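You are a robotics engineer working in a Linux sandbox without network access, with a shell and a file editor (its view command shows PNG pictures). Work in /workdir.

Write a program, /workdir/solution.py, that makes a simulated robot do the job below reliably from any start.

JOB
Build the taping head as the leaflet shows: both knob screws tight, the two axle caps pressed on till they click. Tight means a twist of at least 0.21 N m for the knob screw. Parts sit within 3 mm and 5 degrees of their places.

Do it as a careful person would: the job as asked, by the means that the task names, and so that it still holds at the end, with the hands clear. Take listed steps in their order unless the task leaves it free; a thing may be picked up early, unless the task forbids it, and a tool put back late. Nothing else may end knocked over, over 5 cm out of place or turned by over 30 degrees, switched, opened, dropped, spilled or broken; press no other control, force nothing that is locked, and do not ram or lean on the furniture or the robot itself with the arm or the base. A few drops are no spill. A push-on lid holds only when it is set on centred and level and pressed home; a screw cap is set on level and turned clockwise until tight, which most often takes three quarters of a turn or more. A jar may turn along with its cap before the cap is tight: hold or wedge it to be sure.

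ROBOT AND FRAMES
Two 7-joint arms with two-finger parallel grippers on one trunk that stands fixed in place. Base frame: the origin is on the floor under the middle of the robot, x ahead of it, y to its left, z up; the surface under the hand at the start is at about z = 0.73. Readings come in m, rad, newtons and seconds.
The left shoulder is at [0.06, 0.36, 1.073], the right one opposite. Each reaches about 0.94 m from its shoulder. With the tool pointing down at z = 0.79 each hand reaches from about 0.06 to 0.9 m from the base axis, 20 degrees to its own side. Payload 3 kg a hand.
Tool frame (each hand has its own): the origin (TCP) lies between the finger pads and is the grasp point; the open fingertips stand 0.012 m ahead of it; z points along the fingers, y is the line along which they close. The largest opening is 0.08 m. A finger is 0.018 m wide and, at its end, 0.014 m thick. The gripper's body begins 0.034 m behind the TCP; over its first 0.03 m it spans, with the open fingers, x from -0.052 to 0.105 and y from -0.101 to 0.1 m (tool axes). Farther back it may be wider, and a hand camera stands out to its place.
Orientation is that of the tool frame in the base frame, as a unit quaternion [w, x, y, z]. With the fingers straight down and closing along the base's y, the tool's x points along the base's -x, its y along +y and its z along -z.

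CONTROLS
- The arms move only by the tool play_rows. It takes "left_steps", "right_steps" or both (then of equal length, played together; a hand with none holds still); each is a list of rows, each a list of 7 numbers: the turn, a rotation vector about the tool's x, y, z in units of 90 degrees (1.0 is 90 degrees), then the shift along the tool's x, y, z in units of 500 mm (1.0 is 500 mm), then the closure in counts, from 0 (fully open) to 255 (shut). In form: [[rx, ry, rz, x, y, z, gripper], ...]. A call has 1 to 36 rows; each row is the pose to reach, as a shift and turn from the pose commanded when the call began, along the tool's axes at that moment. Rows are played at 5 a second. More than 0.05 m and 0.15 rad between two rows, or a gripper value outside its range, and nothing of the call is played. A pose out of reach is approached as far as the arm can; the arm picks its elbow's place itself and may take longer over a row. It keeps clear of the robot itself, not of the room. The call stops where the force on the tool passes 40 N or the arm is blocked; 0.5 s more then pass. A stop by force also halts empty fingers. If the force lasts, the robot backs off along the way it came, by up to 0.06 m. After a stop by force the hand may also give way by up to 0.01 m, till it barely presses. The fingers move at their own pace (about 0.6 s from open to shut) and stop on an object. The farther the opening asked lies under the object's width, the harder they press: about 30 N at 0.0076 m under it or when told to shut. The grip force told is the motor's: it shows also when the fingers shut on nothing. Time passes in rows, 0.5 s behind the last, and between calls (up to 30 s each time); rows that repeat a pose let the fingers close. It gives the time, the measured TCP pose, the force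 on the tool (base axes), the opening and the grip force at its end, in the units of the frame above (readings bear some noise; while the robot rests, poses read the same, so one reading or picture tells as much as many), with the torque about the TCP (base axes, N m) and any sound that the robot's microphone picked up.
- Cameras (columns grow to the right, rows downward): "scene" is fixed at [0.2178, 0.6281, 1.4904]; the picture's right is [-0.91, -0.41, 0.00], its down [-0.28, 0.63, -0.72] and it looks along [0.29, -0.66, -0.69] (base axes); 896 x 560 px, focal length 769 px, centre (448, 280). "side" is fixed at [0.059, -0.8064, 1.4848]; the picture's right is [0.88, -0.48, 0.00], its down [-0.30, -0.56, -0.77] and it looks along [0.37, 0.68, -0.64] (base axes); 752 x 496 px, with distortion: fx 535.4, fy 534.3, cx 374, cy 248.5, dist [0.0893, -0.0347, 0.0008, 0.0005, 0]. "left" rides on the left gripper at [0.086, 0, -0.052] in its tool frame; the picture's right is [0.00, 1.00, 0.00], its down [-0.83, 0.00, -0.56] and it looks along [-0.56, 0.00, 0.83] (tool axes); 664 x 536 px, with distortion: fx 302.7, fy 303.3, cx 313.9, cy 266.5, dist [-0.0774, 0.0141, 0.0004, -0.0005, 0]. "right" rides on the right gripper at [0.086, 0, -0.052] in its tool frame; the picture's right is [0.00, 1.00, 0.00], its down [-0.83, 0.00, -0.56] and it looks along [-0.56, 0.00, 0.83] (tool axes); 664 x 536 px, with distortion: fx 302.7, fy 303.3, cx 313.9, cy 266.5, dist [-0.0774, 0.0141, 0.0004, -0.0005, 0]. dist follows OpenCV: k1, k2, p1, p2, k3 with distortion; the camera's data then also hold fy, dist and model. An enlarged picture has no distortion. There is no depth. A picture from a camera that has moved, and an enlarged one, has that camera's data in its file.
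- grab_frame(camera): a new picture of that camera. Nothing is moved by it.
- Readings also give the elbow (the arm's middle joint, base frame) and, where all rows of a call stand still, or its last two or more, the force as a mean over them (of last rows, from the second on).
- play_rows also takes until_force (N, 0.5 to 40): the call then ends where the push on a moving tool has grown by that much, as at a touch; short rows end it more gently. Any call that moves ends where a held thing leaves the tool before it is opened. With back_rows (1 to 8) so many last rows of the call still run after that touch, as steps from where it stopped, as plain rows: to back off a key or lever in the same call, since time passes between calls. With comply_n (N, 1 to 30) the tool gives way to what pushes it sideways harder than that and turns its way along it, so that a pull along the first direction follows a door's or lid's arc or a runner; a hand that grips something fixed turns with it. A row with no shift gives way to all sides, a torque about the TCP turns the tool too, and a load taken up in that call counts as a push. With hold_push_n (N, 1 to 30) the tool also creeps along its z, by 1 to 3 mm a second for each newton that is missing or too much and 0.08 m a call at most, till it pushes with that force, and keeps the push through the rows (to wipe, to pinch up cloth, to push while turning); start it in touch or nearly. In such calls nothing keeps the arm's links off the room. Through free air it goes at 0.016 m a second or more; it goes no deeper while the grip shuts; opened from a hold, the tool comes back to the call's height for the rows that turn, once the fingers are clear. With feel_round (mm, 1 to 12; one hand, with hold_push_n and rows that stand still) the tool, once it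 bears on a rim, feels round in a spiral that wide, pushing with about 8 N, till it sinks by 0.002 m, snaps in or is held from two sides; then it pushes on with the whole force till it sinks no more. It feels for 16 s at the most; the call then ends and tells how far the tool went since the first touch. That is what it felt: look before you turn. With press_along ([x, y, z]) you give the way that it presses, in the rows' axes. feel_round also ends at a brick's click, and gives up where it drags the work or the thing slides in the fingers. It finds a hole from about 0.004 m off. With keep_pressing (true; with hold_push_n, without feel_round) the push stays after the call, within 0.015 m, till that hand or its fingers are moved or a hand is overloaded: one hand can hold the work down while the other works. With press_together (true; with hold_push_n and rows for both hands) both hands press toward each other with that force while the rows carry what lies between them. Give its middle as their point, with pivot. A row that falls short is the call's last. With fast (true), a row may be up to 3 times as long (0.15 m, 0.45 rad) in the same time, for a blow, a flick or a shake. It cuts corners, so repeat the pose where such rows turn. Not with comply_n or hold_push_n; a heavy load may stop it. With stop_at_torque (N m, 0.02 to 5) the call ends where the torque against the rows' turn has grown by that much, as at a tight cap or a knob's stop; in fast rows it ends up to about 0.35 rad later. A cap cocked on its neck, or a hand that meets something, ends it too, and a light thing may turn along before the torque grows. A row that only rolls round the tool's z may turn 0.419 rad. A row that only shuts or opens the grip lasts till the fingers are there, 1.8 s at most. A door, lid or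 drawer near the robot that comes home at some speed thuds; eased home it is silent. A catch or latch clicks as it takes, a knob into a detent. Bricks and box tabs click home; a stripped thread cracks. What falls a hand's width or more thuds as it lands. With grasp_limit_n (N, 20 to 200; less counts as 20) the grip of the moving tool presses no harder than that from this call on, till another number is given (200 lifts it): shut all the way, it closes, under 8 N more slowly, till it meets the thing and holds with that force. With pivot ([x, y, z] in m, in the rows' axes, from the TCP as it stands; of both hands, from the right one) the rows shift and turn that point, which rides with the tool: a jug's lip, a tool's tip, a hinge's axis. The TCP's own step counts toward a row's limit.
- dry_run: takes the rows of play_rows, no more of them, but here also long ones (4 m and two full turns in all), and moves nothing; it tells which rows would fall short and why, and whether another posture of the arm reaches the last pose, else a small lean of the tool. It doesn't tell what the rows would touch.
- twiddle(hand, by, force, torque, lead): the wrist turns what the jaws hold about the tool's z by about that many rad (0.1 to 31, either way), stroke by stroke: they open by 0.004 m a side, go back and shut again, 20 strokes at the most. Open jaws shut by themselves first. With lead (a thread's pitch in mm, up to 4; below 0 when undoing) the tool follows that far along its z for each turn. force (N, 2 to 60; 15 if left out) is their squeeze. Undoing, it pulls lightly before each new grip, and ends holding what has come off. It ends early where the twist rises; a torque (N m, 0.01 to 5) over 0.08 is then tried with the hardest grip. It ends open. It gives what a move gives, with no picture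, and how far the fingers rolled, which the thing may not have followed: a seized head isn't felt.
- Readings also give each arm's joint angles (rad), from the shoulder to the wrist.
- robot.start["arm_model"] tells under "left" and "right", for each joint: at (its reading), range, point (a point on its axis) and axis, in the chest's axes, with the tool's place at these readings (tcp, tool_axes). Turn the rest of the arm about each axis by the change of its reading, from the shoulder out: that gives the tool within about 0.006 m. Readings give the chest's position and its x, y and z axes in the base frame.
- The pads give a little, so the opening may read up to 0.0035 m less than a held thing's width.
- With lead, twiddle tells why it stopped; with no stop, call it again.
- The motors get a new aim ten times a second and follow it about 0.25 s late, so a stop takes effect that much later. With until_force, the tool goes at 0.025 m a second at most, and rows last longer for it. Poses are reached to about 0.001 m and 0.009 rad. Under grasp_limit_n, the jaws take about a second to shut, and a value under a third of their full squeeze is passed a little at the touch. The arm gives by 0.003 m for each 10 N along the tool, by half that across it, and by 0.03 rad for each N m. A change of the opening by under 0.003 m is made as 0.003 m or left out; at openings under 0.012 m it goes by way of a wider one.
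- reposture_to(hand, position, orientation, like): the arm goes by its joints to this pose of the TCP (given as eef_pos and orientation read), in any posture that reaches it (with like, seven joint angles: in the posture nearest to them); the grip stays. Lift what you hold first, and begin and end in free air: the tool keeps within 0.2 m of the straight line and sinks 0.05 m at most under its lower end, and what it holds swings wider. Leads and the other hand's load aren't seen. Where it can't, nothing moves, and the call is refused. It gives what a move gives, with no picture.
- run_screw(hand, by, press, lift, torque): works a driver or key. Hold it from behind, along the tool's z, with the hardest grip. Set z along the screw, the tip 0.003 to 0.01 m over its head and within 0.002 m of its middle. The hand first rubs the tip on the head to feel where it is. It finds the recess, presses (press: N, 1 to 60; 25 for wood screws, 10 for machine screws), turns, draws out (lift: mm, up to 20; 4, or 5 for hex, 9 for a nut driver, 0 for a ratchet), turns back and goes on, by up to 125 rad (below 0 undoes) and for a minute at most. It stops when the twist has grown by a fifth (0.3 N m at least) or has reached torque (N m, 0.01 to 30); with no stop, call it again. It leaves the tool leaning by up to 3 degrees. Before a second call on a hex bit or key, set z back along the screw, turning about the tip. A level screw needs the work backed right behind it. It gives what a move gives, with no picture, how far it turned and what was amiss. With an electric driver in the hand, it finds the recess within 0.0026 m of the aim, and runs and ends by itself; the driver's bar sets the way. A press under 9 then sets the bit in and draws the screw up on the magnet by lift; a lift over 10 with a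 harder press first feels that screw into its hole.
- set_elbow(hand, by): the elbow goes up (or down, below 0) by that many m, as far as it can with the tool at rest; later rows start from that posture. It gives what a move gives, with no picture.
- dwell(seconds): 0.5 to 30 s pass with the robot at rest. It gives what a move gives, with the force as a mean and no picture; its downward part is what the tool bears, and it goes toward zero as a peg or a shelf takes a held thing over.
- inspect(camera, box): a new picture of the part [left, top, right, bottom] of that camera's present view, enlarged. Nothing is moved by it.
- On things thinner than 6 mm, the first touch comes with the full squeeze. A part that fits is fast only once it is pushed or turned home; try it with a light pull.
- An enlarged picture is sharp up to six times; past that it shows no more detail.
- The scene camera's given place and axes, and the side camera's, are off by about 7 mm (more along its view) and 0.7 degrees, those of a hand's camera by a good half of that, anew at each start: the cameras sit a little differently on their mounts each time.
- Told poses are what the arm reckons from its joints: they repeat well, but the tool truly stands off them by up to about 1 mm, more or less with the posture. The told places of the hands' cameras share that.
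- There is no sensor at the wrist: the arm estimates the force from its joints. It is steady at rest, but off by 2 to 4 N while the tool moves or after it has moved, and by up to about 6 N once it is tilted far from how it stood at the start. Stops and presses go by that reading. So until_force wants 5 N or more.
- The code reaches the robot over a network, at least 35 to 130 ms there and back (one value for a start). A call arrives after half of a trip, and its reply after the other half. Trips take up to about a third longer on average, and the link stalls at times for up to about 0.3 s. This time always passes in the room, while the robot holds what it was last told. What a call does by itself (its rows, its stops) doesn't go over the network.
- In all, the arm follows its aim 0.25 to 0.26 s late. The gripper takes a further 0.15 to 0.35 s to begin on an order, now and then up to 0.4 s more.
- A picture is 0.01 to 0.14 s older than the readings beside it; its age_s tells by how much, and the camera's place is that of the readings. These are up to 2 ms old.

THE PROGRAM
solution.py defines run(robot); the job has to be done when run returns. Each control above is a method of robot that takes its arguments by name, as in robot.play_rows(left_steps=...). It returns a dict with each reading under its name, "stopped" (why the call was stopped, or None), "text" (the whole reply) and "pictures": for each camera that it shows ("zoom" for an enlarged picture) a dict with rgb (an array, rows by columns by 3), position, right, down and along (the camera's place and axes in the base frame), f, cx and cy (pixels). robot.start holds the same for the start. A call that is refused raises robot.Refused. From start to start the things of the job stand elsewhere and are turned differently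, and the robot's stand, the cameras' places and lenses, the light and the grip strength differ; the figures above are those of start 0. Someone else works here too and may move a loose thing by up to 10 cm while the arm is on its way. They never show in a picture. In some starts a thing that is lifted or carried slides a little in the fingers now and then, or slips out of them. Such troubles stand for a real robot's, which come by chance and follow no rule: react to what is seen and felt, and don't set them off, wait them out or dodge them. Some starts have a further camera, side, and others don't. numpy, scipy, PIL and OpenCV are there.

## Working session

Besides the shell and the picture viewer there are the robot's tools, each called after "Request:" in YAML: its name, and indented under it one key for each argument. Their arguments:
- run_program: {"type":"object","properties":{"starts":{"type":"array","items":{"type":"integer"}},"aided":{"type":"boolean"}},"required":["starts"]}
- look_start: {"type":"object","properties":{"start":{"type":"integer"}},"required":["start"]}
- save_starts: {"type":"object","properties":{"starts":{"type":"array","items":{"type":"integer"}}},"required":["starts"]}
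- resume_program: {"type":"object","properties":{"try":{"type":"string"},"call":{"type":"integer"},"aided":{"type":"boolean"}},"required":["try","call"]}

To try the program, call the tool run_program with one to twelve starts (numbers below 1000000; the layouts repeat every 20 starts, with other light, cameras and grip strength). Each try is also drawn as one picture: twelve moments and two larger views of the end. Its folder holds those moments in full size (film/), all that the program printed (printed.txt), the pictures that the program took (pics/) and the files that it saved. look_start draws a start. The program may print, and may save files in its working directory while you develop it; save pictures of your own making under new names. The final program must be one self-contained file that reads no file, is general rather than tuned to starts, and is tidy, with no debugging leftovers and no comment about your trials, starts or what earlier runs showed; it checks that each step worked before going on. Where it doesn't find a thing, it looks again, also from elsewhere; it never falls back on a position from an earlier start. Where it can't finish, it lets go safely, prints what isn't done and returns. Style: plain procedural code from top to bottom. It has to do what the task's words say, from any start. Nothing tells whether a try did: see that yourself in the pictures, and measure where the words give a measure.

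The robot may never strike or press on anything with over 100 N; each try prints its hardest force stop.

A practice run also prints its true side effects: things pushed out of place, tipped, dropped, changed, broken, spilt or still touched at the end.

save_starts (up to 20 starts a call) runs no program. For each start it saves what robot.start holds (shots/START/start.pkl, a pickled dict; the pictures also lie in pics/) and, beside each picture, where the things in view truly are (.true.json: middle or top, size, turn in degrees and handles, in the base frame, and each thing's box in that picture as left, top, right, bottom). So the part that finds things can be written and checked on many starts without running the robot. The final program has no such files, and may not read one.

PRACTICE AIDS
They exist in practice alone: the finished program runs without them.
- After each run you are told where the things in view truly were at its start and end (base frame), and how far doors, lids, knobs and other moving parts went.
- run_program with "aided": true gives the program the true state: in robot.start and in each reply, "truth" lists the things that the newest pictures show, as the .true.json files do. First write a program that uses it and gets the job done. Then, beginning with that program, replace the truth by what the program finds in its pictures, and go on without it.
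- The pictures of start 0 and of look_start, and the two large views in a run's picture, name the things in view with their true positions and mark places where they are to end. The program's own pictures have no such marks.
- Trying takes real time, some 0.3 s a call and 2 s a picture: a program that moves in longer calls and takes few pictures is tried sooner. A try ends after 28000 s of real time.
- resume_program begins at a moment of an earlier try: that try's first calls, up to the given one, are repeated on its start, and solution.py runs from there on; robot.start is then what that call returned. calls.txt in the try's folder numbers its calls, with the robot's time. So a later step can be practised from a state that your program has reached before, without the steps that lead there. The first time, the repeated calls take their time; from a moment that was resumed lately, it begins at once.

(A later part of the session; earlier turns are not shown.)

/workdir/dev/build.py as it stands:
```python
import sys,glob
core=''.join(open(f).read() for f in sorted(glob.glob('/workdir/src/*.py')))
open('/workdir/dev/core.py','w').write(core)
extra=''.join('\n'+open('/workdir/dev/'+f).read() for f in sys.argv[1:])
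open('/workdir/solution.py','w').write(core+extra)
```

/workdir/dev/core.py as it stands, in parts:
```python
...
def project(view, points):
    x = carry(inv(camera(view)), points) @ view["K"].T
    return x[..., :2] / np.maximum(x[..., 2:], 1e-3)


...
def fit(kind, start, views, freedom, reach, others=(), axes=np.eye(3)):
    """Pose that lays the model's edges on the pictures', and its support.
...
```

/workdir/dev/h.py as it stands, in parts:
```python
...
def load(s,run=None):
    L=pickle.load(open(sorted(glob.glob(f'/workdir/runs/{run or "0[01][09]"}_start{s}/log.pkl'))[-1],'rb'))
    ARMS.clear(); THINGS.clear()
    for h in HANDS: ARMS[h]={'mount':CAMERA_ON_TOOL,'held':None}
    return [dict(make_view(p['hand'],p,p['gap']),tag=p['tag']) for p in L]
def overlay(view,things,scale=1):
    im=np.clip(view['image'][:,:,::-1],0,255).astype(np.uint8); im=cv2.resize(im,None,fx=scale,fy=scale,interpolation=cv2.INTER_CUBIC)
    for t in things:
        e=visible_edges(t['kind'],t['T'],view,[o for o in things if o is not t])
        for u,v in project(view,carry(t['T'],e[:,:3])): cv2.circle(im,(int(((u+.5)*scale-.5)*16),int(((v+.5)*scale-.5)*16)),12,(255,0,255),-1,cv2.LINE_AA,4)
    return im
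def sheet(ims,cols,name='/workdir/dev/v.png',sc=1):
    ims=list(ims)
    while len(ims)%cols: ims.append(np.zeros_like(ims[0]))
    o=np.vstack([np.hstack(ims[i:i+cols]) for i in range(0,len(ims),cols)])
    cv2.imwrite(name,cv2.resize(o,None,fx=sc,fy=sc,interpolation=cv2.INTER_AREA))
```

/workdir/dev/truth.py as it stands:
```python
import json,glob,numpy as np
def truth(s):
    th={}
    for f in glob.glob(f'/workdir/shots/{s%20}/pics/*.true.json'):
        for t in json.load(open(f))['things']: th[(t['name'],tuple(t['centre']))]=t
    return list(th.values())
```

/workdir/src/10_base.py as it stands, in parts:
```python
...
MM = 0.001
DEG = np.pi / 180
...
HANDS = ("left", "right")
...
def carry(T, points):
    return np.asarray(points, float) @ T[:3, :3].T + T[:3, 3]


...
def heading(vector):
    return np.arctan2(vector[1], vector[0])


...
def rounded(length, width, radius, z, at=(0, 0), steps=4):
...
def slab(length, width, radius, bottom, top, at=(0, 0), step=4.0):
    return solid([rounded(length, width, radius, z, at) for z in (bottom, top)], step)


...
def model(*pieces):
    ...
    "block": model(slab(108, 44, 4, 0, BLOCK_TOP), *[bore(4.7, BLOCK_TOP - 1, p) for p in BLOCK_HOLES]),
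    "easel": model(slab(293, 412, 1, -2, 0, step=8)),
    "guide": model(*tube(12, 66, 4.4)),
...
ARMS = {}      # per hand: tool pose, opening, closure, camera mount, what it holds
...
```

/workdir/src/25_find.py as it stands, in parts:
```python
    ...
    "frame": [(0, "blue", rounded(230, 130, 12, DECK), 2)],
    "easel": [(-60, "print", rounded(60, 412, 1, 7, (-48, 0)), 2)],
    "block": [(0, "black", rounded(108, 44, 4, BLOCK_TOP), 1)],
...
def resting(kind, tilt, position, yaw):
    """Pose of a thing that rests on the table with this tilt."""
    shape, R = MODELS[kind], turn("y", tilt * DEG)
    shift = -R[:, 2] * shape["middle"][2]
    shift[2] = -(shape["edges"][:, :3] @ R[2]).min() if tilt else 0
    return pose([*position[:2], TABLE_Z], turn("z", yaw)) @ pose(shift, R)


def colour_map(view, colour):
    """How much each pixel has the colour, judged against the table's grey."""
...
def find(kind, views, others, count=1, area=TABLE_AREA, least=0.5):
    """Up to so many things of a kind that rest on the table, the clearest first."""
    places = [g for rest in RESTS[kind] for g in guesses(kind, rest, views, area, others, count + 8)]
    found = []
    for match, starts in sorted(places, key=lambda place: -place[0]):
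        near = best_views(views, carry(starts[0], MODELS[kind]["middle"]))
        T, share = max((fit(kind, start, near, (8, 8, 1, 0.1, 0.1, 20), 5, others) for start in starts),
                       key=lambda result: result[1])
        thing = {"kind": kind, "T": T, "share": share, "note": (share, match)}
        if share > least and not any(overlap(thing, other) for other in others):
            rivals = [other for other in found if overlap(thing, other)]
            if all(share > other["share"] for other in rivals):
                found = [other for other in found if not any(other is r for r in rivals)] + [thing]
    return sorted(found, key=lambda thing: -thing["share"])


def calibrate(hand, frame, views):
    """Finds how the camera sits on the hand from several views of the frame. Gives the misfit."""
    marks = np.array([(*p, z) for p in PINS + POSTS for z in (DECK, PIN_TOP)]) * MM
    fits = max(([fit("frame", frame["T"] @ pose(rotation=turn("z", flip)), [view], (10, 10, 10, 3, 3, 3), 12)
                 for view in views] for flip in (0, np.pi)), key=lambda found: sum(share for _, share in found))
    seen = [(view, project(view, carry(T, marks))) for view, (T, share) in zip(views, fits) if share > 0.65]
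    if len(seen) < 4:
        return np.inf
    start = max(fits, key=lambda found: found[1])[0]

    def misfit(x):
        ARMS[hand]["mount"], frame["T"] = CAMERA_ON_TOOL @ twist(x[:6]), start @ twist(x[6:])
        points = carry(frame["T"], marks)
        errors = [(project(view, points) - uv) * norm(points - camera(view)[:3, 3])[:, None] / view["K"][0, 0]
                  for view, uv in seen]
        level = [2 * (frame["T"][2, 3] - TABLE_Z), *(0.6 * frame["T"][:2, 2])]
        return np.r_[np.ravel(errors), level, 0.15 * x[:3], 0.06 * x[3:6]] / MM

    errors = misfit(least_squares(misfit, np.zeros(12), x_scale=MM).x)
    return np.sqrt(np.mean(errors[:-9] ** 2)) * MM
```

View /workdir/dev/v.png

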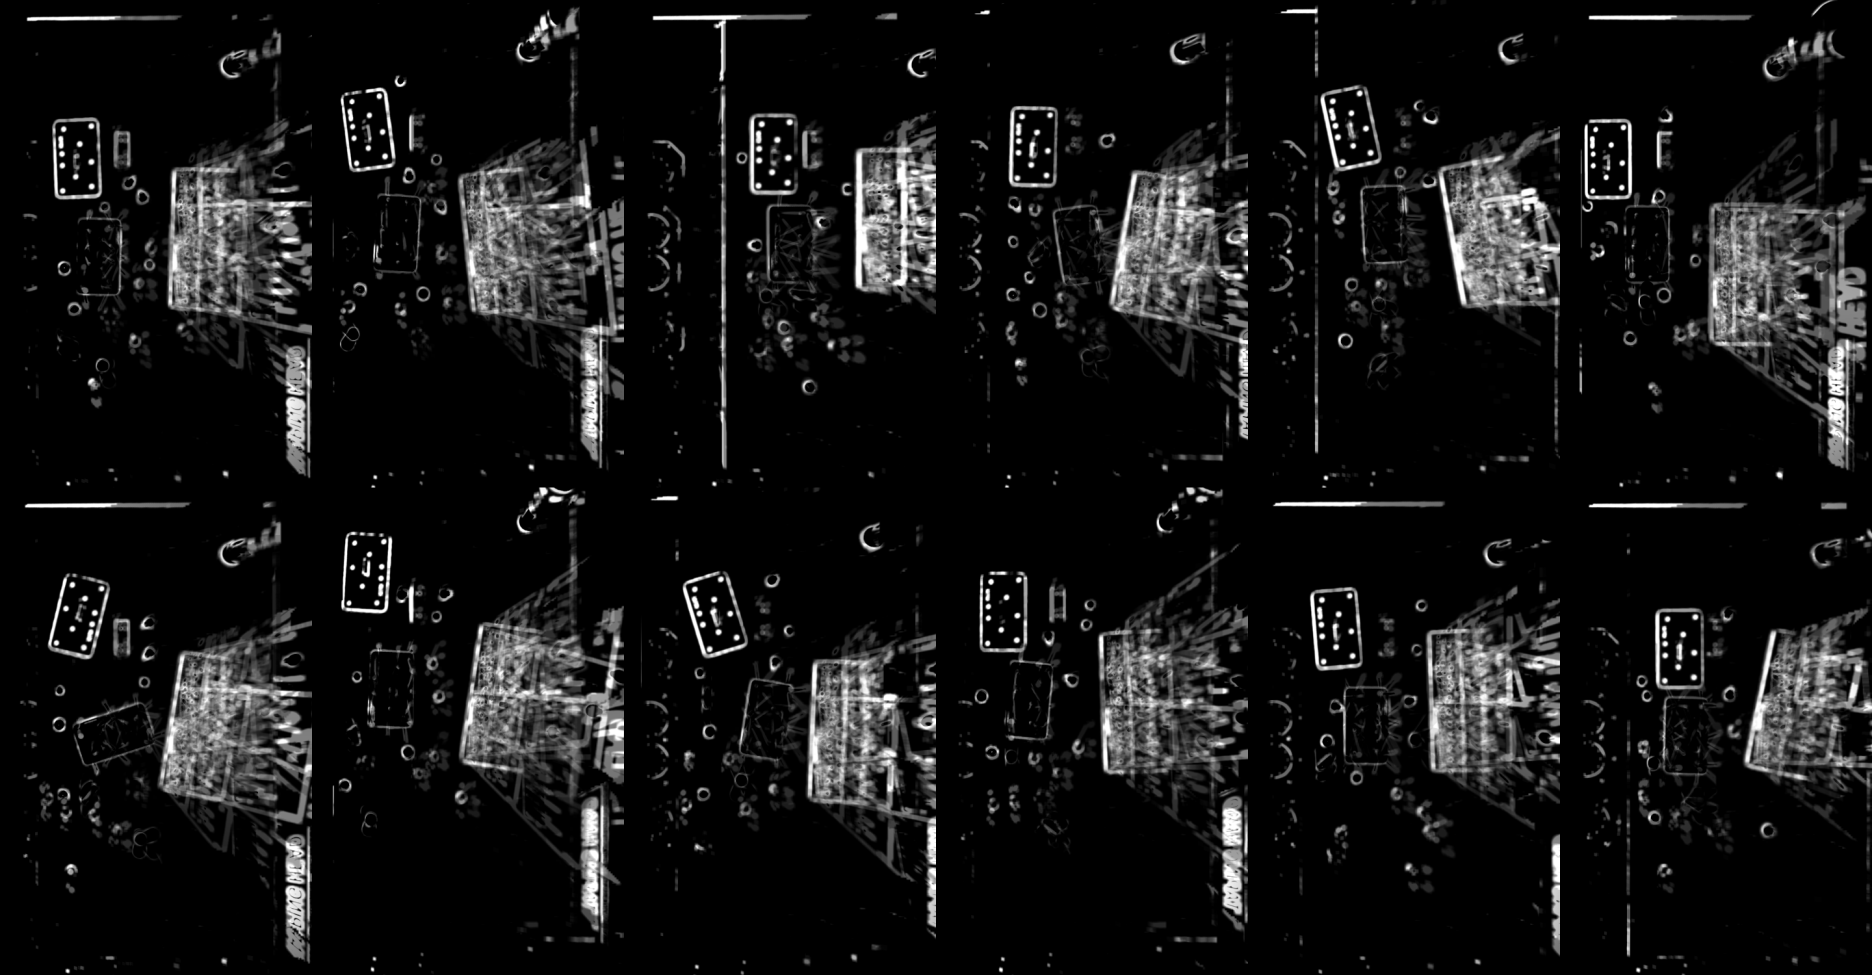

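```bash
cd /workdir; python - <<'E'
p='src/25_find.py'; s=open(p).read()
s=s.replace('(-60, "print", rounded(60, 412, 1, 7, (-48, 0)), 2)','(-60, "print", rounded(120, 420, 1, 7, (-24, 0)), 2)')
s=s.replace('''        T, share = max((fit(kind, start, near, (8, 8, 1, 0.1, 0.1, 20), 5, others) for start in starts),
''','''        freedom, reach = ((15, 15, 5, 0.1, 0.1, 10), 16) if kind == "easel" else ((8, 8, 1, 0.1, 0.1, 20), 6)
        T, share = max((fit(kind, start, near, freedom, reach, others) for start in starts),
''')
open(p,'w').write(s)
E
python dev/build.py e5.py; cd dev; cat > t6.py <<'E'
from h import *
ims=[]
for s in sys.argv[1].split(','):
    s=int(s); V=[v for v in load(s) if v['tag']=='survey']; mounts,fr=pickle.load(open(f'cal_{s}.pkl','rb'))
    for h in HANDS: ARMS[h]['mount']=mounts[h]
    th=pickle.load(open(f'things_{s}.pkl','rb')); t0=time.time()
    F=find('easel',V,[fr],least=0.2)
    print(s,[(f['T'][:3,3],round(heading(f['T'][:3,0])/DEG),np.round(f['note'],2)) for f in F],time.time()-t0)
    th+=F[:1]
    if s in (21,24,27): ims+=[overlay(V[i],th) for i in (2,5,6)]
sheet(ims,3)
E
python t6.py 21,22,23,24,25,26,27,28,29,30,31,32
```

```text
21 [(array([ 0.745, -0.061,  0.863]), 2, array([0.95, 0.28]))] 1.4931020736694336
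22 [(array([ 0.706, -0.047,  0.846]), -6, array([0.45, 0.23]))] 1.4025392532348633
23 [(array([ 0.941, -0.103,  0.862]), 0, array([0.71, 0.34]))] 1.3063862323760986
24 [(array([ 0.791, -0.048,  0.863]), 10, array([0.93, 0.3 ]))] 1.3475894927978516
25 [(array([ 0.849, -0.062,  0.858]), -10, array([0.57, 0.28]))] 1.3125824928283691
26 [(array([0.689, 0.048, 0.859]), 2, array([0.56, 0.2 ]))] 1.3667852878570557
27 [(array([ 0.746, -0.066,  0.856]), 9, array([0.62, 0.27]))] 1.341048002243042
28 [(array([ 0.709, -0.155,  0.862]), 9, array([0.6 , 0.23]))] 1.3487138748168945
29 [(array([ 0.793, -0.025,  0.866]), 2, array([0.62, 0.31]))] 1.2465910911560059
30 [(array([ 0.736, -0.125,  0.855]), -3, array([0.38, 0.24]))] 1.3337681293487549
31 [(array([ 0.78 , -0.123,  0.864]), -2, array([0.63, 0.29]))] 1.358921766281128
32 [(array([ 0.832, -0.136,  0.857]), 12, array([0.83, 0.28]))] 1.331575870513916
```

View /workdir/dev/v.png

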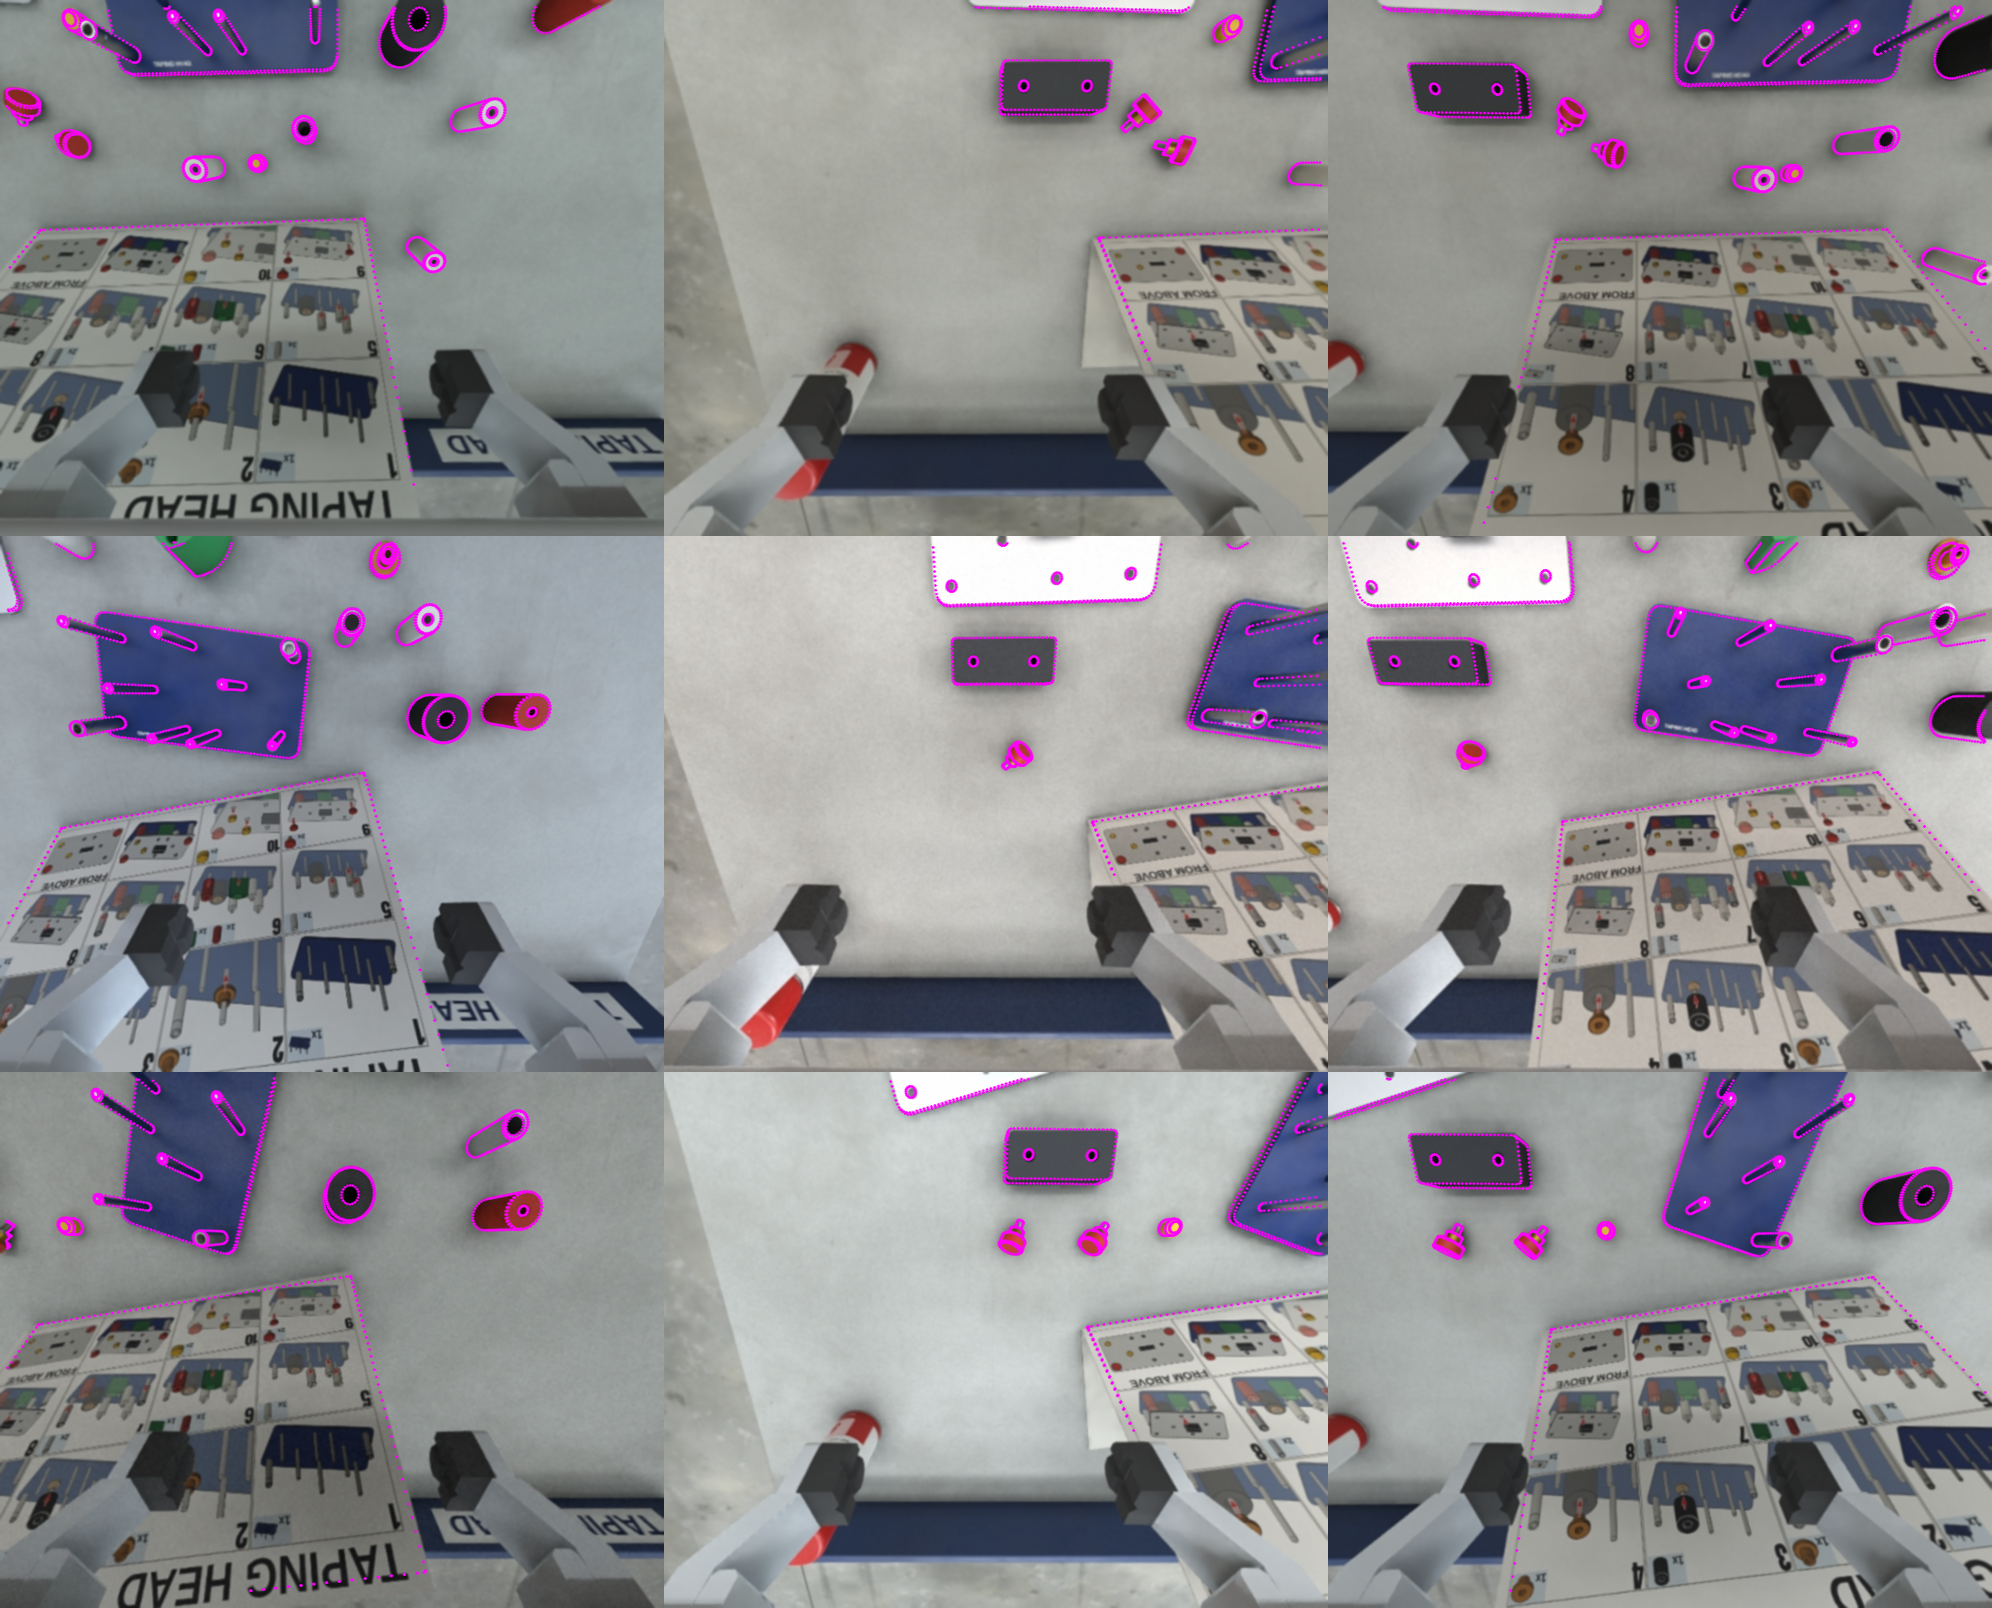

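```bash
cd /workdir; python - <<'E'
p='src/10_base.py'; s=open(p).read()
s=s.replace('model(slab(293, 412, 1, -2, 0, step=8))','model(slab(293, 412, 1, -12, 0, step=8))')
open(p,'w').write(s)
p='src/25_find.py'; s=open(p).read()
s=s.replace('(-60, "print", rounded(120, 420, 1, 7, (-24, 0)), 2)','(-60, "print", rounded(60, 412, 1, 7, (-58, 0)), 2)')
s=s.replace("(15, 15, 5, 0.1, 0.1, 10), 16)","(15, 15, 1, 0.1, 0.1, 10), 20)")
open(p,'w').write(s)
E
python dev/build.py e5.py; cd dev; python t6.py 21,22,23,24,25,26,27,28,29,30,31,32 | cut -c1-150
```

```text
21 [(array([ 0.749, -0.059,  0.86 ]), 1, array([0.64, 0.3 ]))] 1.507974624633789
22 [(array([ 0.7  , -0.06 ,  0.862]), -3, array([0.39, 0.23]))] 1.2976486682891846
23 [(array([ 0.94 , -0.119,  0.863]), 0, array([0.92, 0.36]))] 1.2066586017608643
24 [(array([ 0.798, -0.047,  0.863]), 12, array([0.44, 0.33]))] 1.2534754276275635
25 [(array([ 0.844, -0.077,  0.863]), -10, array([0.79, 0.32])), (array([ 0.332, -0.314,  0.863]), 169, array([0.32, 0.22]))] 1.4372327327728271
26 [] 1.1721434593200684
27 [(array([ 0.75 , -0.074,  0.862]), 11, array([0.5, 0.3]))] 1.403278112411499
28 [(array([ 0.711, -0.155,  0.866]), 9, array([0.46, 0.25]))] 1.3162779808044434
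29 [(array([ 0.799, -0.054,  0.864]), 1, array([0.62, 0.3 ]))] 1.2206404209136963
30 [(array([ 0.731, -0.137,  0.863]), -2, array([0.83, 0.28]))] 1.3187320232391357
31 [(array([ 0.784, -0.141,  0.861]), -3, array([0.6 , 0.28]))] 1.35209321975708
32 [(array([ 0.835, -0.137,  0.862]), 11, array([0.55, 0.3 ]))] 1.3393244743347168
```

```bash
cd /workdir; python - <<'E'
p='src/25_find.py'; s=open(p).read()
s=s.replace('''    "easel": [(-60, "print", rounded(60, 412, 1, 7, (-58, 0)), 2)],\n''','')
s=s.replace('''        freedom, reach = ((15, 15, 5, 0.1, 0.1, 10), 16) if kind == "easel" else ((8, 8, 1, 0.1, 0.1, 20), 6)
        T, share = max((fit(kind, start, near, freedom, reach, others) for start in starts),
''','''        T, share = max((fit(kind, start, near, (8, 8, 1, 0.1, 0.1, 20), 6, others) for start in starts),
''')
s=s.replace('''def calibrate(''','''def find_easel(views):
    """The leaflet's board: the place where there is print on it and none just beside it."""
    rim = [((x, side * 206), (0, side)) for x in range(-130, 60, 20) for side in (-1, 1)]
    rim += [((-146, y), (-1, 0)) for y in range(-190, 191, 20)]
    points = np.array([[*(np.array(at) + gap * np.array(out)), 0] for gap in (-25, -8, 8, 25) for at, out in rim]) * MM
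    signs = np.repeat([1, 1, -1, -1], len(rim))
    maps = [colour_map(view, "print") for view in views]
    best = np.array([0.75, 0.0, 0.0])
    for spans, count in (((0.3, 0.4, 0.5), (31, 27, 9)), ((0.025, 0.03, 0.12), (11, 13, 9))):
        xs, ys, yaws = (np.linspace(b - s, b + s, n) for b, s, n in zip(best, spans, count))
        shifts = np.array([(x, y, 0) for x in xs for y in ys])
        boards = np.concatenate([carry(resting("easel", -60, (0, 0), yaw), points) + shifts[:, None] for yaw in yaws])
        score = 0
        for view, printed in zip(views, maps):
            seen = cv2.remap(printed, project(view, boards).astype(np.float32), None, cv2.INTER_LINEAR)
            score = score + seen @ signs
        turned, shifted = divmod(score.argmax(), len(shifts))
        best = np.r_[shifts[shifted, :2], yaws[turned]]
    T, share = fit("easel", resting("easel", -60, best[:2], best[2]), views, (8, 8, 1, 0.1, 0.1, 3), 8)
    return [{"kind": "easel", "T": T, "note": (share, score.max() / len(signs))}] if share > 0.3 else []


def calibrate(''')
open(p,'w').write(s)
E
python dev/build.py e5.py; cd dev; sed -i "s/F=find('easel',V,\[fr\],least=0.2)/F=find_easel(V)/" t6.py; python t6.py 21,22,23,24,25,26,27,28,29,30,31,32 | cut -c1-150
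```

```text
21 [(array([ 0.745, -0.069,  0.863]), 2, array([0.76, 1.15]))] 0.558722972869873
22 [(array([ 0.693, -0.052,  0.862]), -6, array([0.71, 1.19]))] 0.4630441665649414
23 [(array([ 0.933, -0.121,  0.863]), 0, array([0.77, 1.27]))] 0.4842393398284912
24 [(array([0.779, 0.   , 0.863]), 11, array([0.33, 0.85]))] 0.4482686519622803
25 [(array([ 0.843, -0.086,  0.863]), -10, array([0.81, 1.3 ]))] 0.4635484218597412
26 [(array([0.681, 0.047, 0.863]), 0, array([0.49, 1.1 ]))] 0.47274112701416016
27 [(array([ 0.743, -0.075,  0.863]), 10, array([0.72, 1.21]))] 0.470264196395874
28 [(array([ 0.704, -0.157,  0.863]), 9, array([0.72, 1.11]))] 0.468250036239624
29 [(array([ 0.796, -0.055,  0.863]), 2, array([0.85, 1.2 ]))] 0.45650339126586914
30 [(array([ 0.731, -0.138,  0.864]), -2, array([0.78, 1.17]))] 0.45143938064575195
31 [(array([ 0.78 , -0.141,  0.863]), -2, array([0.82, 1.26]))] 0.46891045570373535
32 [(array([ 0.823, -0.136,  0.862]), 12, array([0.53, 1.18]))] 0.4726293087005615
```

```bash
cd /workdir; python - <<'E'
p='src/25_find.py'; s=open(p).read()
s=s.replace("for gap in (-25, -8, 8, 25)","for gap in (-45, -22, -2, 14, 30, 50)").replace("np.repeat([1, 1, -1, -1], len(rim))","np.repeat([1, -1], 3 * len(rim))")
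s=s.replace("(31, 27, 9)","(31, 33, 11)").replace("(8, 8, 1, 0.1, 0.1, 3), 8)","(8, 8, 1, 0.1, 0.1, 3), 10)")
open(p,'w').write(s)
E
python dev/build.py e5.py; cd dev; python t6.py 21,22,23,24,25,26,27,28,29,30,31,32 | cut -c1-150
```

```text
21 [(array([ 0.745, -0.069,  0.863]), 2, array([0.76, 1.08]))] 1.0632834434509277
22 [(array([ 0.692, -0.061,  0.863]), -6, array([0.65, 1.18]))] 0.8841457366943359
23 [(array([ 0.94 , -0.131,  0.863]), 0, array([0.83, 1.13]))] 0.9343869686126709
24 [(array([ 0.791, -0.044,  0.863]), 10, array([0.6 , 1.14]))] 0.881960391998291
25 [(array([ 0.844, -0.077,  0.863]), -10, array([0.75, 1.24]))] 0.8723914623260498
26 [(array([0.684, 0.039, 0.862]), 1, array([0.72, 1.15]))] 0.8777387142181396
27 [(array([ 0.744, -0.077,  0.863]), 10, array([0.74, 1.16]))] 0.9320521354675293
28 [(array([ 0.704, -0.157,  0.863]), 9, array([0.72, 1.19]))] 0.8484036922454834
29 [(array([ 0.796, -0.057,  0.863]), 2, array([0.76, 1.08]))] 0.8669333457946777
30 [(array([ 0.731, -0.138,  0.863]), -2, array([0.78, 1.12]))] 0.8571662902832031
31 [(array([ 0.78 , -0.15 ,  0.862]), -2, array([0.76, 1.21]))] 0.8861238956451416
32 [(array([ 0.832, -0.146,  0.862]), 12, array([0.69, 1.18]))] 0.990225076675415
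```

Request:
run_program:
  starts: [33,34,35,36,37,38,39,40]
  aided: true

```text
start 33: the program ran to its end; ended at 73 s after 45 calls; force stops 0; side effects: none; picture: runs/011_start33/film.png
truly, at the start (base frame, m): head frame middle [0.571, 0.061, 0.778], turned -76.0 degrees; spacer sleeve middle [0.367, 0.326, 0.764], turned -62.0 degrees; spacer sleeve middle [0.608, 0.432, 0.764], turned 16.0 degrees; guide roller middle [0.348, 0.003, 0.763], turned -87.0 degrees; guide roller middle [0.405, 0.394, 0.763], turned -152.0 degrees; guide roller middle [0.449, 0.22, 0.763], turned -150.0 degrees; wiper roller middle [0.527, 0.262, 0.763], turned 136.0 degrees; press roller middle [0.429, 0.132, 0.758], turned 148.0 degrees; flanged bush middle [0.36, 0.064, 0.739], turned 159.0 degrees; flanged bush middle [0.376, 0.236, 0.739], turned -113.0 degrees; tape chute middle [0.442, 0.325, 0.763], turned 125.0 degrees; cover plate middle [0.411, -0.251, 0.746], turned 97.0 degrees; knob screw middle [0.609, -0.279, 0.74], turned -142.0 degrees; knob screw middle [0.524, -0.13, 0.74], turned 75.0 degrees; axle cap middle [0.605, -0.199, 0.738], turned -158.0 degrees; axle cap middle [0.599, -0.148, 0.738], turned -91.0 degrees
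truly, at the end (base frame, m): head frame middle [0.571, 0.061, 0.778], turned -76.0 degrees; spacer sleeve middle [0.367, 0.326, 0.764], turned -62.0 degrees; spacer sleeve middle [0.608, 0.432, 0.764], turned 16.0 degrees; guide roller middle [0.348, 0.003, 0.763], turned -87.0 degrees; guide roller middle [0.405, 0.394, 0.763], turned -152.0 degrees; guide roller middle [0.449, 0.22, 0.763], turned -150.0 degrees; wiper roller middle [0.527, 0.262, 0.763], turned 136.0 degrees; press roller middle [0.429, 0.132, 0.758], turned 148.0 degrees; flanged bush middle [0.36, 0.064, 0.739], turned 159.0 degrees; flanged bush middle [0.376, 0.236, 0.739], turned -113.0 degrees; tape chute middle [0.442, 0.325, 0.763], turned 125.0 degrees; cover plate middle [0.411, -0.251, 0.746], turned 97.0 degrees; knob screw middle [0.609, -0.279, 0.74], turned -142.0 degrees; knob screw middle [0.524, -0.13, 0.74], turned 75.0 degrees; axle cap middle [0.605, -0.199, 0.738], turned -158.0 degrees; axle cap middle [0.599, -0.148, 0.738], turned -91.0 degrees

start 34: the program ran to its end; ended at 72 s after 45 calls; force stops 0; side effects: none; picture: runs/011_start34/film.png
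truly, at the start (base frame, m): head frame middle [0.549, -0.153, 0.778], turned -91.0 degrees; spacer sleeve middle [0.406, 0.277, 0.764], turned -140.0 degrees; spacer sleeve middle [0.513, 0.231, 0.764], turned 170.0 degrees; guide roller middle [0.451, 0.114, 0.763], turned 47.0 degrees; guide roller middle [0.386, -0.075, 0.763], turned -30.0 degrees; guide roller middle [0.584, 0.0, 0.763], turned -22.0 degrees; wiper roller middle [0.397, 0.174, 0.763], turned 29.0 degrees; press roller middle [0.585, 0.231, 0.758], turned -102.0 degrees; flanged bush middle [0.438, -0.125, 0.739], turned 61.0 degrees; flanged bush middle [0.492, 0.173, 0.739], turned -86.0 degrees; tape chute middle [0.589, 0.064, 0.763], turned 32.0 degrees; cover plate middle [0.461, -0.437, 0.746], turned 94.0 degrees; knob screw middle [0.398, -0.216, 0.74], turned 86.0 degrees; knob screw middle [0.652, -0.574, 0.74], turned -43.0 degrees; axle cap middle [0.435, -0.274, 0.738], turned 22.0 degrees; axle cap middle [0.643, -0.186, 0.738], turned -52.0 degrees
truly, at the end (base frame, m): head frame middle [0.549, -0.153, 0.778], turned -91.0 degrees; spacer sleeve middle [0.406, 0.277, 0.764], turned -140.0 degrees; spacer sleeve middle [0.513, 0.231, 0.764], turned 170.0 degrees; guide roller middle [0.451, 0.114, 0.763], turned 47.0 degrees; guide roller middle [0.386, -0.075, 0.763], turned -30.0 degrees; guide roller middle [0.584, 0.0, 0.763], turned -22.0 degrees; wiper roller middle [0.397, 0.174, 0.763], turned 29.0 degrees; press roller middle [0.585, 0.231, 0.758], turned -102.0 degrees; flanged bush middle [0.438, -0.125, 0.739], turned 61.0 degrees; flanged bush middle [0.492, 0.173, 0.739], turned -86.0 degrees; tape chute middle [0.589, 0.064, 0.763], turned 32.0 degrees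; cover plate middle [0.461, -0.437, 0.746], turned 94.0 degrees; knob screw middle [0.398, -0.216, 0.74], turned 86.0 degrees; knob screw middle [0.652, -0.574, 0.74], turned -43.0 degrees; axle cap middle [0.435, -0.274, 0.738], turned 22.0 degrees; axle cap middle [0.643, -0.186, 0.738], turned -52.0 degrees

start 35: the program ran to its end; ended at 72 s after 45 calls; force stops 0; side effects: none; picture: runs/011_start35/film.png
truly, at the start (base frame, m): head frame middle [0.391, 0.03, 0.778], turned -178.0 degrees; spacer sleeve middle [0.295, 0.175, 0.764], turned 88.0 degrees; spacer sleeve middle [0.499, 0.219, 0.764], turned 91.0 degrees; guide roller middle [0.259, -0.131, 0.763], turned -91.0 degrees; guide roller middle [0.248, 0.268, 0.763], turned -49.0 degrees; guide roller middle [0.402, 0.195, 0.763], turned 103.0 degrees; wiper roller middle [0.53, 0.317, 0.763], turned 53.0 degrees; press roller middle [0.361, 0.421, 0.758], turned 136.0 degrees; flanged bush middle [0.429, -0.111, 0.739], turned 132.0 degrees; flanged bush middle [0.353, 0.147, 0.739], turned -69.0 degrees; tape chute middle [0.655, 0.266, 0.763], turned 81.0 degrees; cover plate middle [0.317, -0.286, 0.746], turned -93.0 degrees; knob screw middle [0.575, -0.31, 0.74], turned 64.0 degrees; knob screw middle [0.554, -0.268, 0.74], turned -17.0 degrees; axle cap middle [0.452, -0.16, 0.738], turned -174.0 degrees; axle cap middle [0.306, -0.134, 0.738], turned 113.0 degrees
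truly, at the end (base frame, m): head frame middle [0.391, 0.03, 0.778], turned -178.0 degrees; spacer sleeve middle [0.295, 0.175, 0.764], turned 88.0 degrees; spacer sleeve middle [0.499, 0.219, 0.764], turned 91.0 degrees; guide roller middle [0.259, -0.131, 0.763], turned -91.0 degrees; guide roller middle [0.248, 0.268, 0.763], turned -49.0 degrees; guide roller middle [0.402, 0.195, 0.763], turned 103.0 degrees; wiper roller middle [0.53, 0.317, 0.763], turned 53.0 degrees; press roller middle [0.361, 0.421, 0.758], turned 136.0 degrees; flanged bush middle [0.429, -0.111, 0.739], turned 132.0 degrees; flanged bush middle [0.353, 0.147, 0.739], turned -69.0 degrees; tape chute middle [0.655, 0.266, 0.763], turned 81.0 degrees; cover plate middle [0.317, -0.286, 0.746], turned -93.0 degrees; knob screw middle [0.575, -0.31, 0.74], turned 64.0 degrees; knob screw middle [0.554, -0.268, 0.74], turned -17.0 degrees; axle cap middle [0.452, -0.16, 0.738], turned -174.0 degrees; axle cap middle [0.306, -0.134, 0.738], turned 113.0 degrees

start 36: the program ran to its end; ended at 71 s after 45 calls; force stops 0; side effects: none; picture: runs/011_start36/film.png
truly, at the start (base frame, m): head frame middle [0.545, -0.09, 0.778], turned -79.0 degrees; spacer sleeve middle [0.336, -0.141, 0.764], turned 8.0 degrees; spacer sleeve middle [0.569, 0.163, 0.764], turned 103.0 degrees; guide roller middle [0.35, -0.027, 0.763], turned -100.0 degrees; guide roller middle [0.408, 0.058, 0.763], turned 149.0 degrees; guide roller middle [0.422, 0.196, 0.763], turned 118.0 degrees; wiper roller middle [0.565, 0.263, 0.763], turned -52.0 degrees; press roller middle [0.489, 0.185, 0.758], turned 179.0 degrees; flanged bush middle [0.411, -0.009, 0.739], turned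 144.0 degrees; flanged bush middle [0.461, 0.12, 0.739], turned -106.0 degrees; tape chute middle [0.483, 0.33, 0.763], turned -111.0 degrees; cover plate middle [0.42, -0.467, 0.746], turned 89.0 degrees; knob screw middle [0.402, -0.104, 0.74], turned -124.0 degrees; knob screw middle [0.682, -0.385, 0.74], turned -22.0 degrees; axle cap middle [0.361, -0.278, 0.738], turned 96.0 degrees; axle cap middle [0.411, -0.179, 0.738], turned -33.0 degrees
truly, at the end (base frame, m): head frame middle [0.545, -0.09, 0.778], turned -79.0 degrees; spacer sleeve middle [0.336, -0.141, 0.764], turned 8.0 degrees; spacer sleeve middle [0.569, 0.163, 0.764], turned 103.0 degrees; guide roller middle [0.35, -0.027, 0.763], turned -100.0 degrees; guide roller middle [0.408, 0.058, 0.763], turned 149.0 degrees; guide roller middle [0.422, 0.196, 0.763], turned 118.0 degrees; wiper roller middle [0.565, 0.263, 0.763], turned -52.0 degrees; press roller middle [0.489, 0.185, 0.758], turned 179.0 degrees; flanged bush middle [0.411, -0.009, 0.739], turned 144.0 degrees; flanged bush middle [0.461, 0.12, 0.739], turned -106.0 degrees; tape chute middle [0.483, 0.33, 0.763], turned -111.0 degrees; cover plate middle [0.42, -0.467, 0.746], turned 89.0 degrees; knob screw middle [0.402, -0.104, 0.74], turned -124.0 degrees; knob screw middle [0.682, -0.385, 0.74], turned -22.0 degrees; axle cap middle [0.361, -0.278, 0.738], turned 96.0 degrees; axle cap middle [0.411, -0.179, 0.738], turned -33.0 degrees

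start 37: the program ran to its end; ended at 75 s after 45 calls; force stops 0; side effects: none; picture: runs/011_start37/film.png
truly, at the start (base frame, m): head frame middle [0.41, -0.109, 0.778], turned -85.0 degrees; spacer sleeve middle [0.544, -0.155, 0.764], turned 12.0 degrees; spacer sleeve middle [0.504, 0.151, 0.764], turned 2.0 degrees; guide roller middle [0.247, -0.037, 0.763], turned -151.0 degrees; guide roller middle [0.32, 0.32, 0.763], turned -142.0 degrees; guide roller middle [0.263, 0.061, 0.763], turned -73.0 degrees; wiper roller middle [0.549, 0.095, 0.763], turned 50.0 degrees; press roller middle [0.463, 0.224, 0.758], turned -26.0 degrees; flanged bush middle [0.453, 0.099, 0.739], turned -143.0 degrees; flanged bush middle [0.378, 0.166, 0.739], turned -109.0 degrees; tape chute middle [0.253, -0.197, 0.763], turned -127.0 degrees; cover plate middle [0.324, -0.45, 0.746], turned 112.0 degrees; knob screw middle [0.544, -0.435, 0.74], turned 155.0 degrees; knob screw middle [0.452, -0.257, 0.74], turned 163.0 degrees; axle cap middle [0.252, -0.123, 0.738], turned 87.0 degrees; axle cap middle [0.533, -0.085, 0.738], turned 65.0 degrees
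truly, at the end (base frame, m): head frame middle [0.41, -0.109, 0.778], turned -85.0 degrees; spacer sleeve middle [0.544, -0.155, 0.764], turned 12.0 degrees; spacer sleeve middle [0.504, 0.151, 0.764], turned 2.0 degrees; guide roller middle [0.247, -0.037, 0.763], turned -151.0 degrees; guide roller middle [0.32, 0.32, 0.763], turned -142.0 degrees; guide roller middle [0.263, 0.061, 0.763], turned -73.0 degrees; wiper roller middle [0.549, 0.095, 0.763], turned 50.0 degrees; press roller middle [0.463, 0.224, 0.758], turned -26.0 degrees; flanged bush middle [0.453, 0.099, 0.739], turned -143.0 degrees; flanged bush middle [0.378, 0.166, 0.739], turned -109.0 degrees; tape chute middle [0.253, -0.197, 0.763], turned -127.0 degrees; cover plate middle [0.324, -0.45, 0.746], turned 112.0 degrees; knob screw middle [0.544, -0.435, 0.74], turned 155.0 degrees; knob screw middle [0.452, -0.257, 0.74], turned 163.0 degrees; axle cap middle [0.252, -0.123, 0.738], turned 87.0 degrees; axle cap middle [0.533, -0.085, 0.738], turned 65.0 degrees
short right [ 0.3  -0.64  1.04] None [-0.346, -0.604, -0.496, 2.665, -0.323, 1.044, -0.595]

start 38: the program ran to its end; ended at 71 s after 45 calls; force stops 0; side effects: none; picture: runs/011_start38/film.png
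truly, at the start (base frame, m): head frame middle [0.521, 0.011, 0.778], turned 179.0 degrees; spacer sleeve middle [0.655, 0.215, 0.764], turned -77.0 degrees; spacer sleeve middle [0.497, 0.221, 0.764], turned 78.0 degrees; guide roller middle [0.518, 0.394, 0.763], turned -115.0 degrees; guide roller middle [0.488, 0.142, 0.763], turned 0.0 degrees; guide roller middle [0.341, 0.187, 0.763], turned 168.0 degrees; wiper roller middle [0.618, 0.354, 0.763], turned -123.0 degrees; press roller middle [0.44, 0.506, 0.758], turned -63.0 degrees; flanged bush middle [0.403, 0.238, 0.739], turned -68.0 degrees; flanged bush middle [0.498, 0.313, 0.739], turned -89.0 degrees; tape chute middle [0.554, 0.304, 0.763], turned 116.0 degrees; cover plate middle [0.404, -0.249, 0.746], turned -89.0 degrees; knob screw middle [0.675, -0.196, 0.74], turned 38.0 degrees; knob screw middle [0.512, -0.129, 0.74], turned 158.0 degrees; axle cap middle [0.344, -0.084, 0.738], turned 22.0 degrees; axle cap middle [0.722, -0.136, 0.738], turned -95.0 degrees
truly, at the end (base frame, m): head frame middle [0.521, 0.011, 0.778], turned 179.0 degrees; spacer sleeve middle [0.655, 0.215, 0.764], turned -77.0 degrees; spacer sleeve middle [0.497, 0.221, 0.764], turned 78.0 degrees; guide roller middle [0.518, 0.394, 0.763], turned -115.0 degrees; guide roller middle [0.488, 0.142, 0.763], turned 0.0 degrees; guide roller middle [0.341, 0.187, 0.763], turned 168.0 degrees; wiper roller middle [0.618, 0.354, 0.763], turned -123.0 degrees; press roller middle [0.44, 0.506, 0.758], turned -63.0 degrees; flanged bush middle [0.403, 0.238, 0.739], turned -68.0 degrees; flanged bush middle [0.498, 0.313, 0.739], turned -89.0 degrees; tape chute middle [0.554, 0.304, 0.763], turned 116.0 degrees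; cover plate middle [0.404, -0.249, 0.746], turned -89.0 degrees; knob screw middle [0.675, -0.196, 0.74], turned 38.0 degrees; knob screw middle [0.512, -0.129, 0.74], turned 158.0 degrees; axle cap middle [0.344, -0.084, 0.738], turned 22.0 degrees; axle cap middle [0.722, -0.136, 0.738], turned -95.0 degrees

start 39: the program ran to its end; ended at 70 s after 45 calls; force stops 0; side effects: none; picture: runs/011_start39/film.png
truly, at the start (base frame, m): head frame middle [0.457, -0.054, 0.778], turned -90.0 degrees; spacer sleeve middle [0.452, 0.277, 0.764], turned -85.0 degrees; spacer sleeve middle [0.304, 0.318, 0.764], turned 37.0 degrees; guide roller middle [0.362, 0.102, 0.763], turned -158.0 degrees; guide roller middle [0.485, 0.214, 0.763], turned 87.0 degrees; guide roller middle [0.513, 0.114, 0.763], turned 48.0 degrees; wiper roller middle [0.599, 0.248, 0.763], turned 113.0 degrees; press roller middle [0.525, 0.323, 0.758], turned -132.0 degrees; flanged bush middle [0.603, -0.022, 0.739], turned 28.0 degrees; flanged bush middle [0.379, 0.252, 0.739], turned -86.0 degrees; tape chute middle [0.685, 0.151, 0.763], turned 129.0 degrees; cover plate middle [0.352, -0.35, 0.746], turned -99.0 degrees; knob screw middle [0.563, -0.24, 0.74], turned 134.0 degrees; knob screw middle [0.485, -0.413, 0.74], turned -177.0 degrees; axle cap middle [0.586, -0.133, 0.738], turned 157.0 degrees; axle cap middle [0.334, -0.16, 0.738], turned 70.0 degrees
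truly, at the end (base frame, m): head frame middle [0.457, -0.054, 0.778], turned -90.0 degrees; spacer sleeve middle [0.452, 0.277, 0.764], turned -85.0 degrees; spacer sleeve middle [0.304, 0.318, 0.764], turned 37.0 degrees; guide roller middle [0.362, 0.102, 0.763], turned -158.0 degrees; guide roller middle [0.485, 0.214, 0.763], turned 87.0 degrees; guide roller middle [0.513, 0.114, 0.763], turned 48.0 degrees; wiper roller middle [0.599, 0.248, 0.763], turned 113.0 degrees; press roller middle [0.525, 0.323, 0.758], turned -132.0 degrees; flanged bush middle [0.603, -0.022, 0.739], turned 28.0 degrees; flanged bush middle [0.379, 0.252, 0.739], turned -86.0 degrees; tape chute middle [0.685, 0.151, 0.763], turned 129.0 degrees; cover plate middle [0.352, -0.35, 0.746], turned -99.0 degrees; knob screw middle [0.563, -0.24, 0.74], turned 134.0 degrees; knob screw middle [0.485, -0.413, 0.74], turned -177.0 degrees; axle cap middle [0.586, -0.133, 0.738], turned 157.0 degrees; axle cap middle [0.334, -0.16, 0.738], turned 70.0 degrees

start 40: the program ran to its end; ended at 71 s after 45 calls; force stops 0; side effects: none; picture: runs/011_start40/film.png
truly, at the start (base frame, m): head frame middle [0.445, -0.009, 0.778], turned -85.0 degrees; spacer sleeve middle [0.491, 0.192, 0.764], turned -99.0 degrees; spacer sleeve middle [0.689, 0.316, 0.764], turned 137.0 degrees; guide roller middle [0.421, 0.236, 0.763], turned 148.0 degrees; guide roller middle [0.336, -0.032, 0.763], turned -83.0 degrees; guide roller middle [0.335, 0.174, 0.763], turned 112.0 degrees; wiper roller middle [0.649, 0.198, 0.763], turned -75.0 degrees; press roller middle [0.58, 0.057, 0.758], turned -97.0 degrees; flanged bush middle [0.321, -0.161, 0.739], turned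 178.0 degrees; flanged bush middle [0.415, 0.152, 0.739], turned -76.0 degrees; tape chute middle [0.466, 0.263, 0.763], turned -85.0 degrees; cover plate middle [0.455, -0.455, 0.746], turned -92.0 degrees; knob screw middle [0.648, -0.327, 0.74], turned -102.0 degrees; knob screw middle [0.575, -0.257, 0.74], turned 71.0 degrees; axle cap middle [0.512, -0.185, 0.738], turned 26.0 degrees; axle cap middle [0.583, -0.485, 0.738], turned -34.0 degrees
truly, at the end (base frame, m): head frame middle [0.445, -0.009, 0.778], turned -85.0 degrees; spacer sleeve middle [0.491, 0.192, 0.764], turned -99.0 degrees; spacer sleeve middle [0.689, 0.316, 0.764], turned 137.0 degrees; guide roller middle [0.421, 0.236, 0.763], turned 148.0 degrees; guide roller middle [0.336, -0.032, 0.763], turned -83.0 degrees; guide roller middle [0.335, 0.174, 0.763], turned 112.0 degrees; wiper roller middle [0.649, 0.198, 0.763], turned -75.0 degrees; press roller middle [0.58, 0.057, 0.758], turned -97.0 degrees; flanged bush middle [0.321, -0.161, 0.739], turned 178.0 degrees; flanged bush middle [0.415, 0.152, 0.739], turned -76.0 degrees; tape chute middle [0.466, 0.263, 0.763], turned -85.0 degrees; cover plate middle [0.455, -0.455, 0.746], turned -92.0 degrees; knob screw middle [0.648, -0.327, 0.74], turned -102.0 degrees; knob screw middle [0.575, -0.257, 0.74], turned 71.0 degrees; axle cap middle [0.512, -0.185, 0.738], turned 26.0 degrees; axle cap middle [0.583, -0.485, 0.738], turned -34.0 degrees
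```

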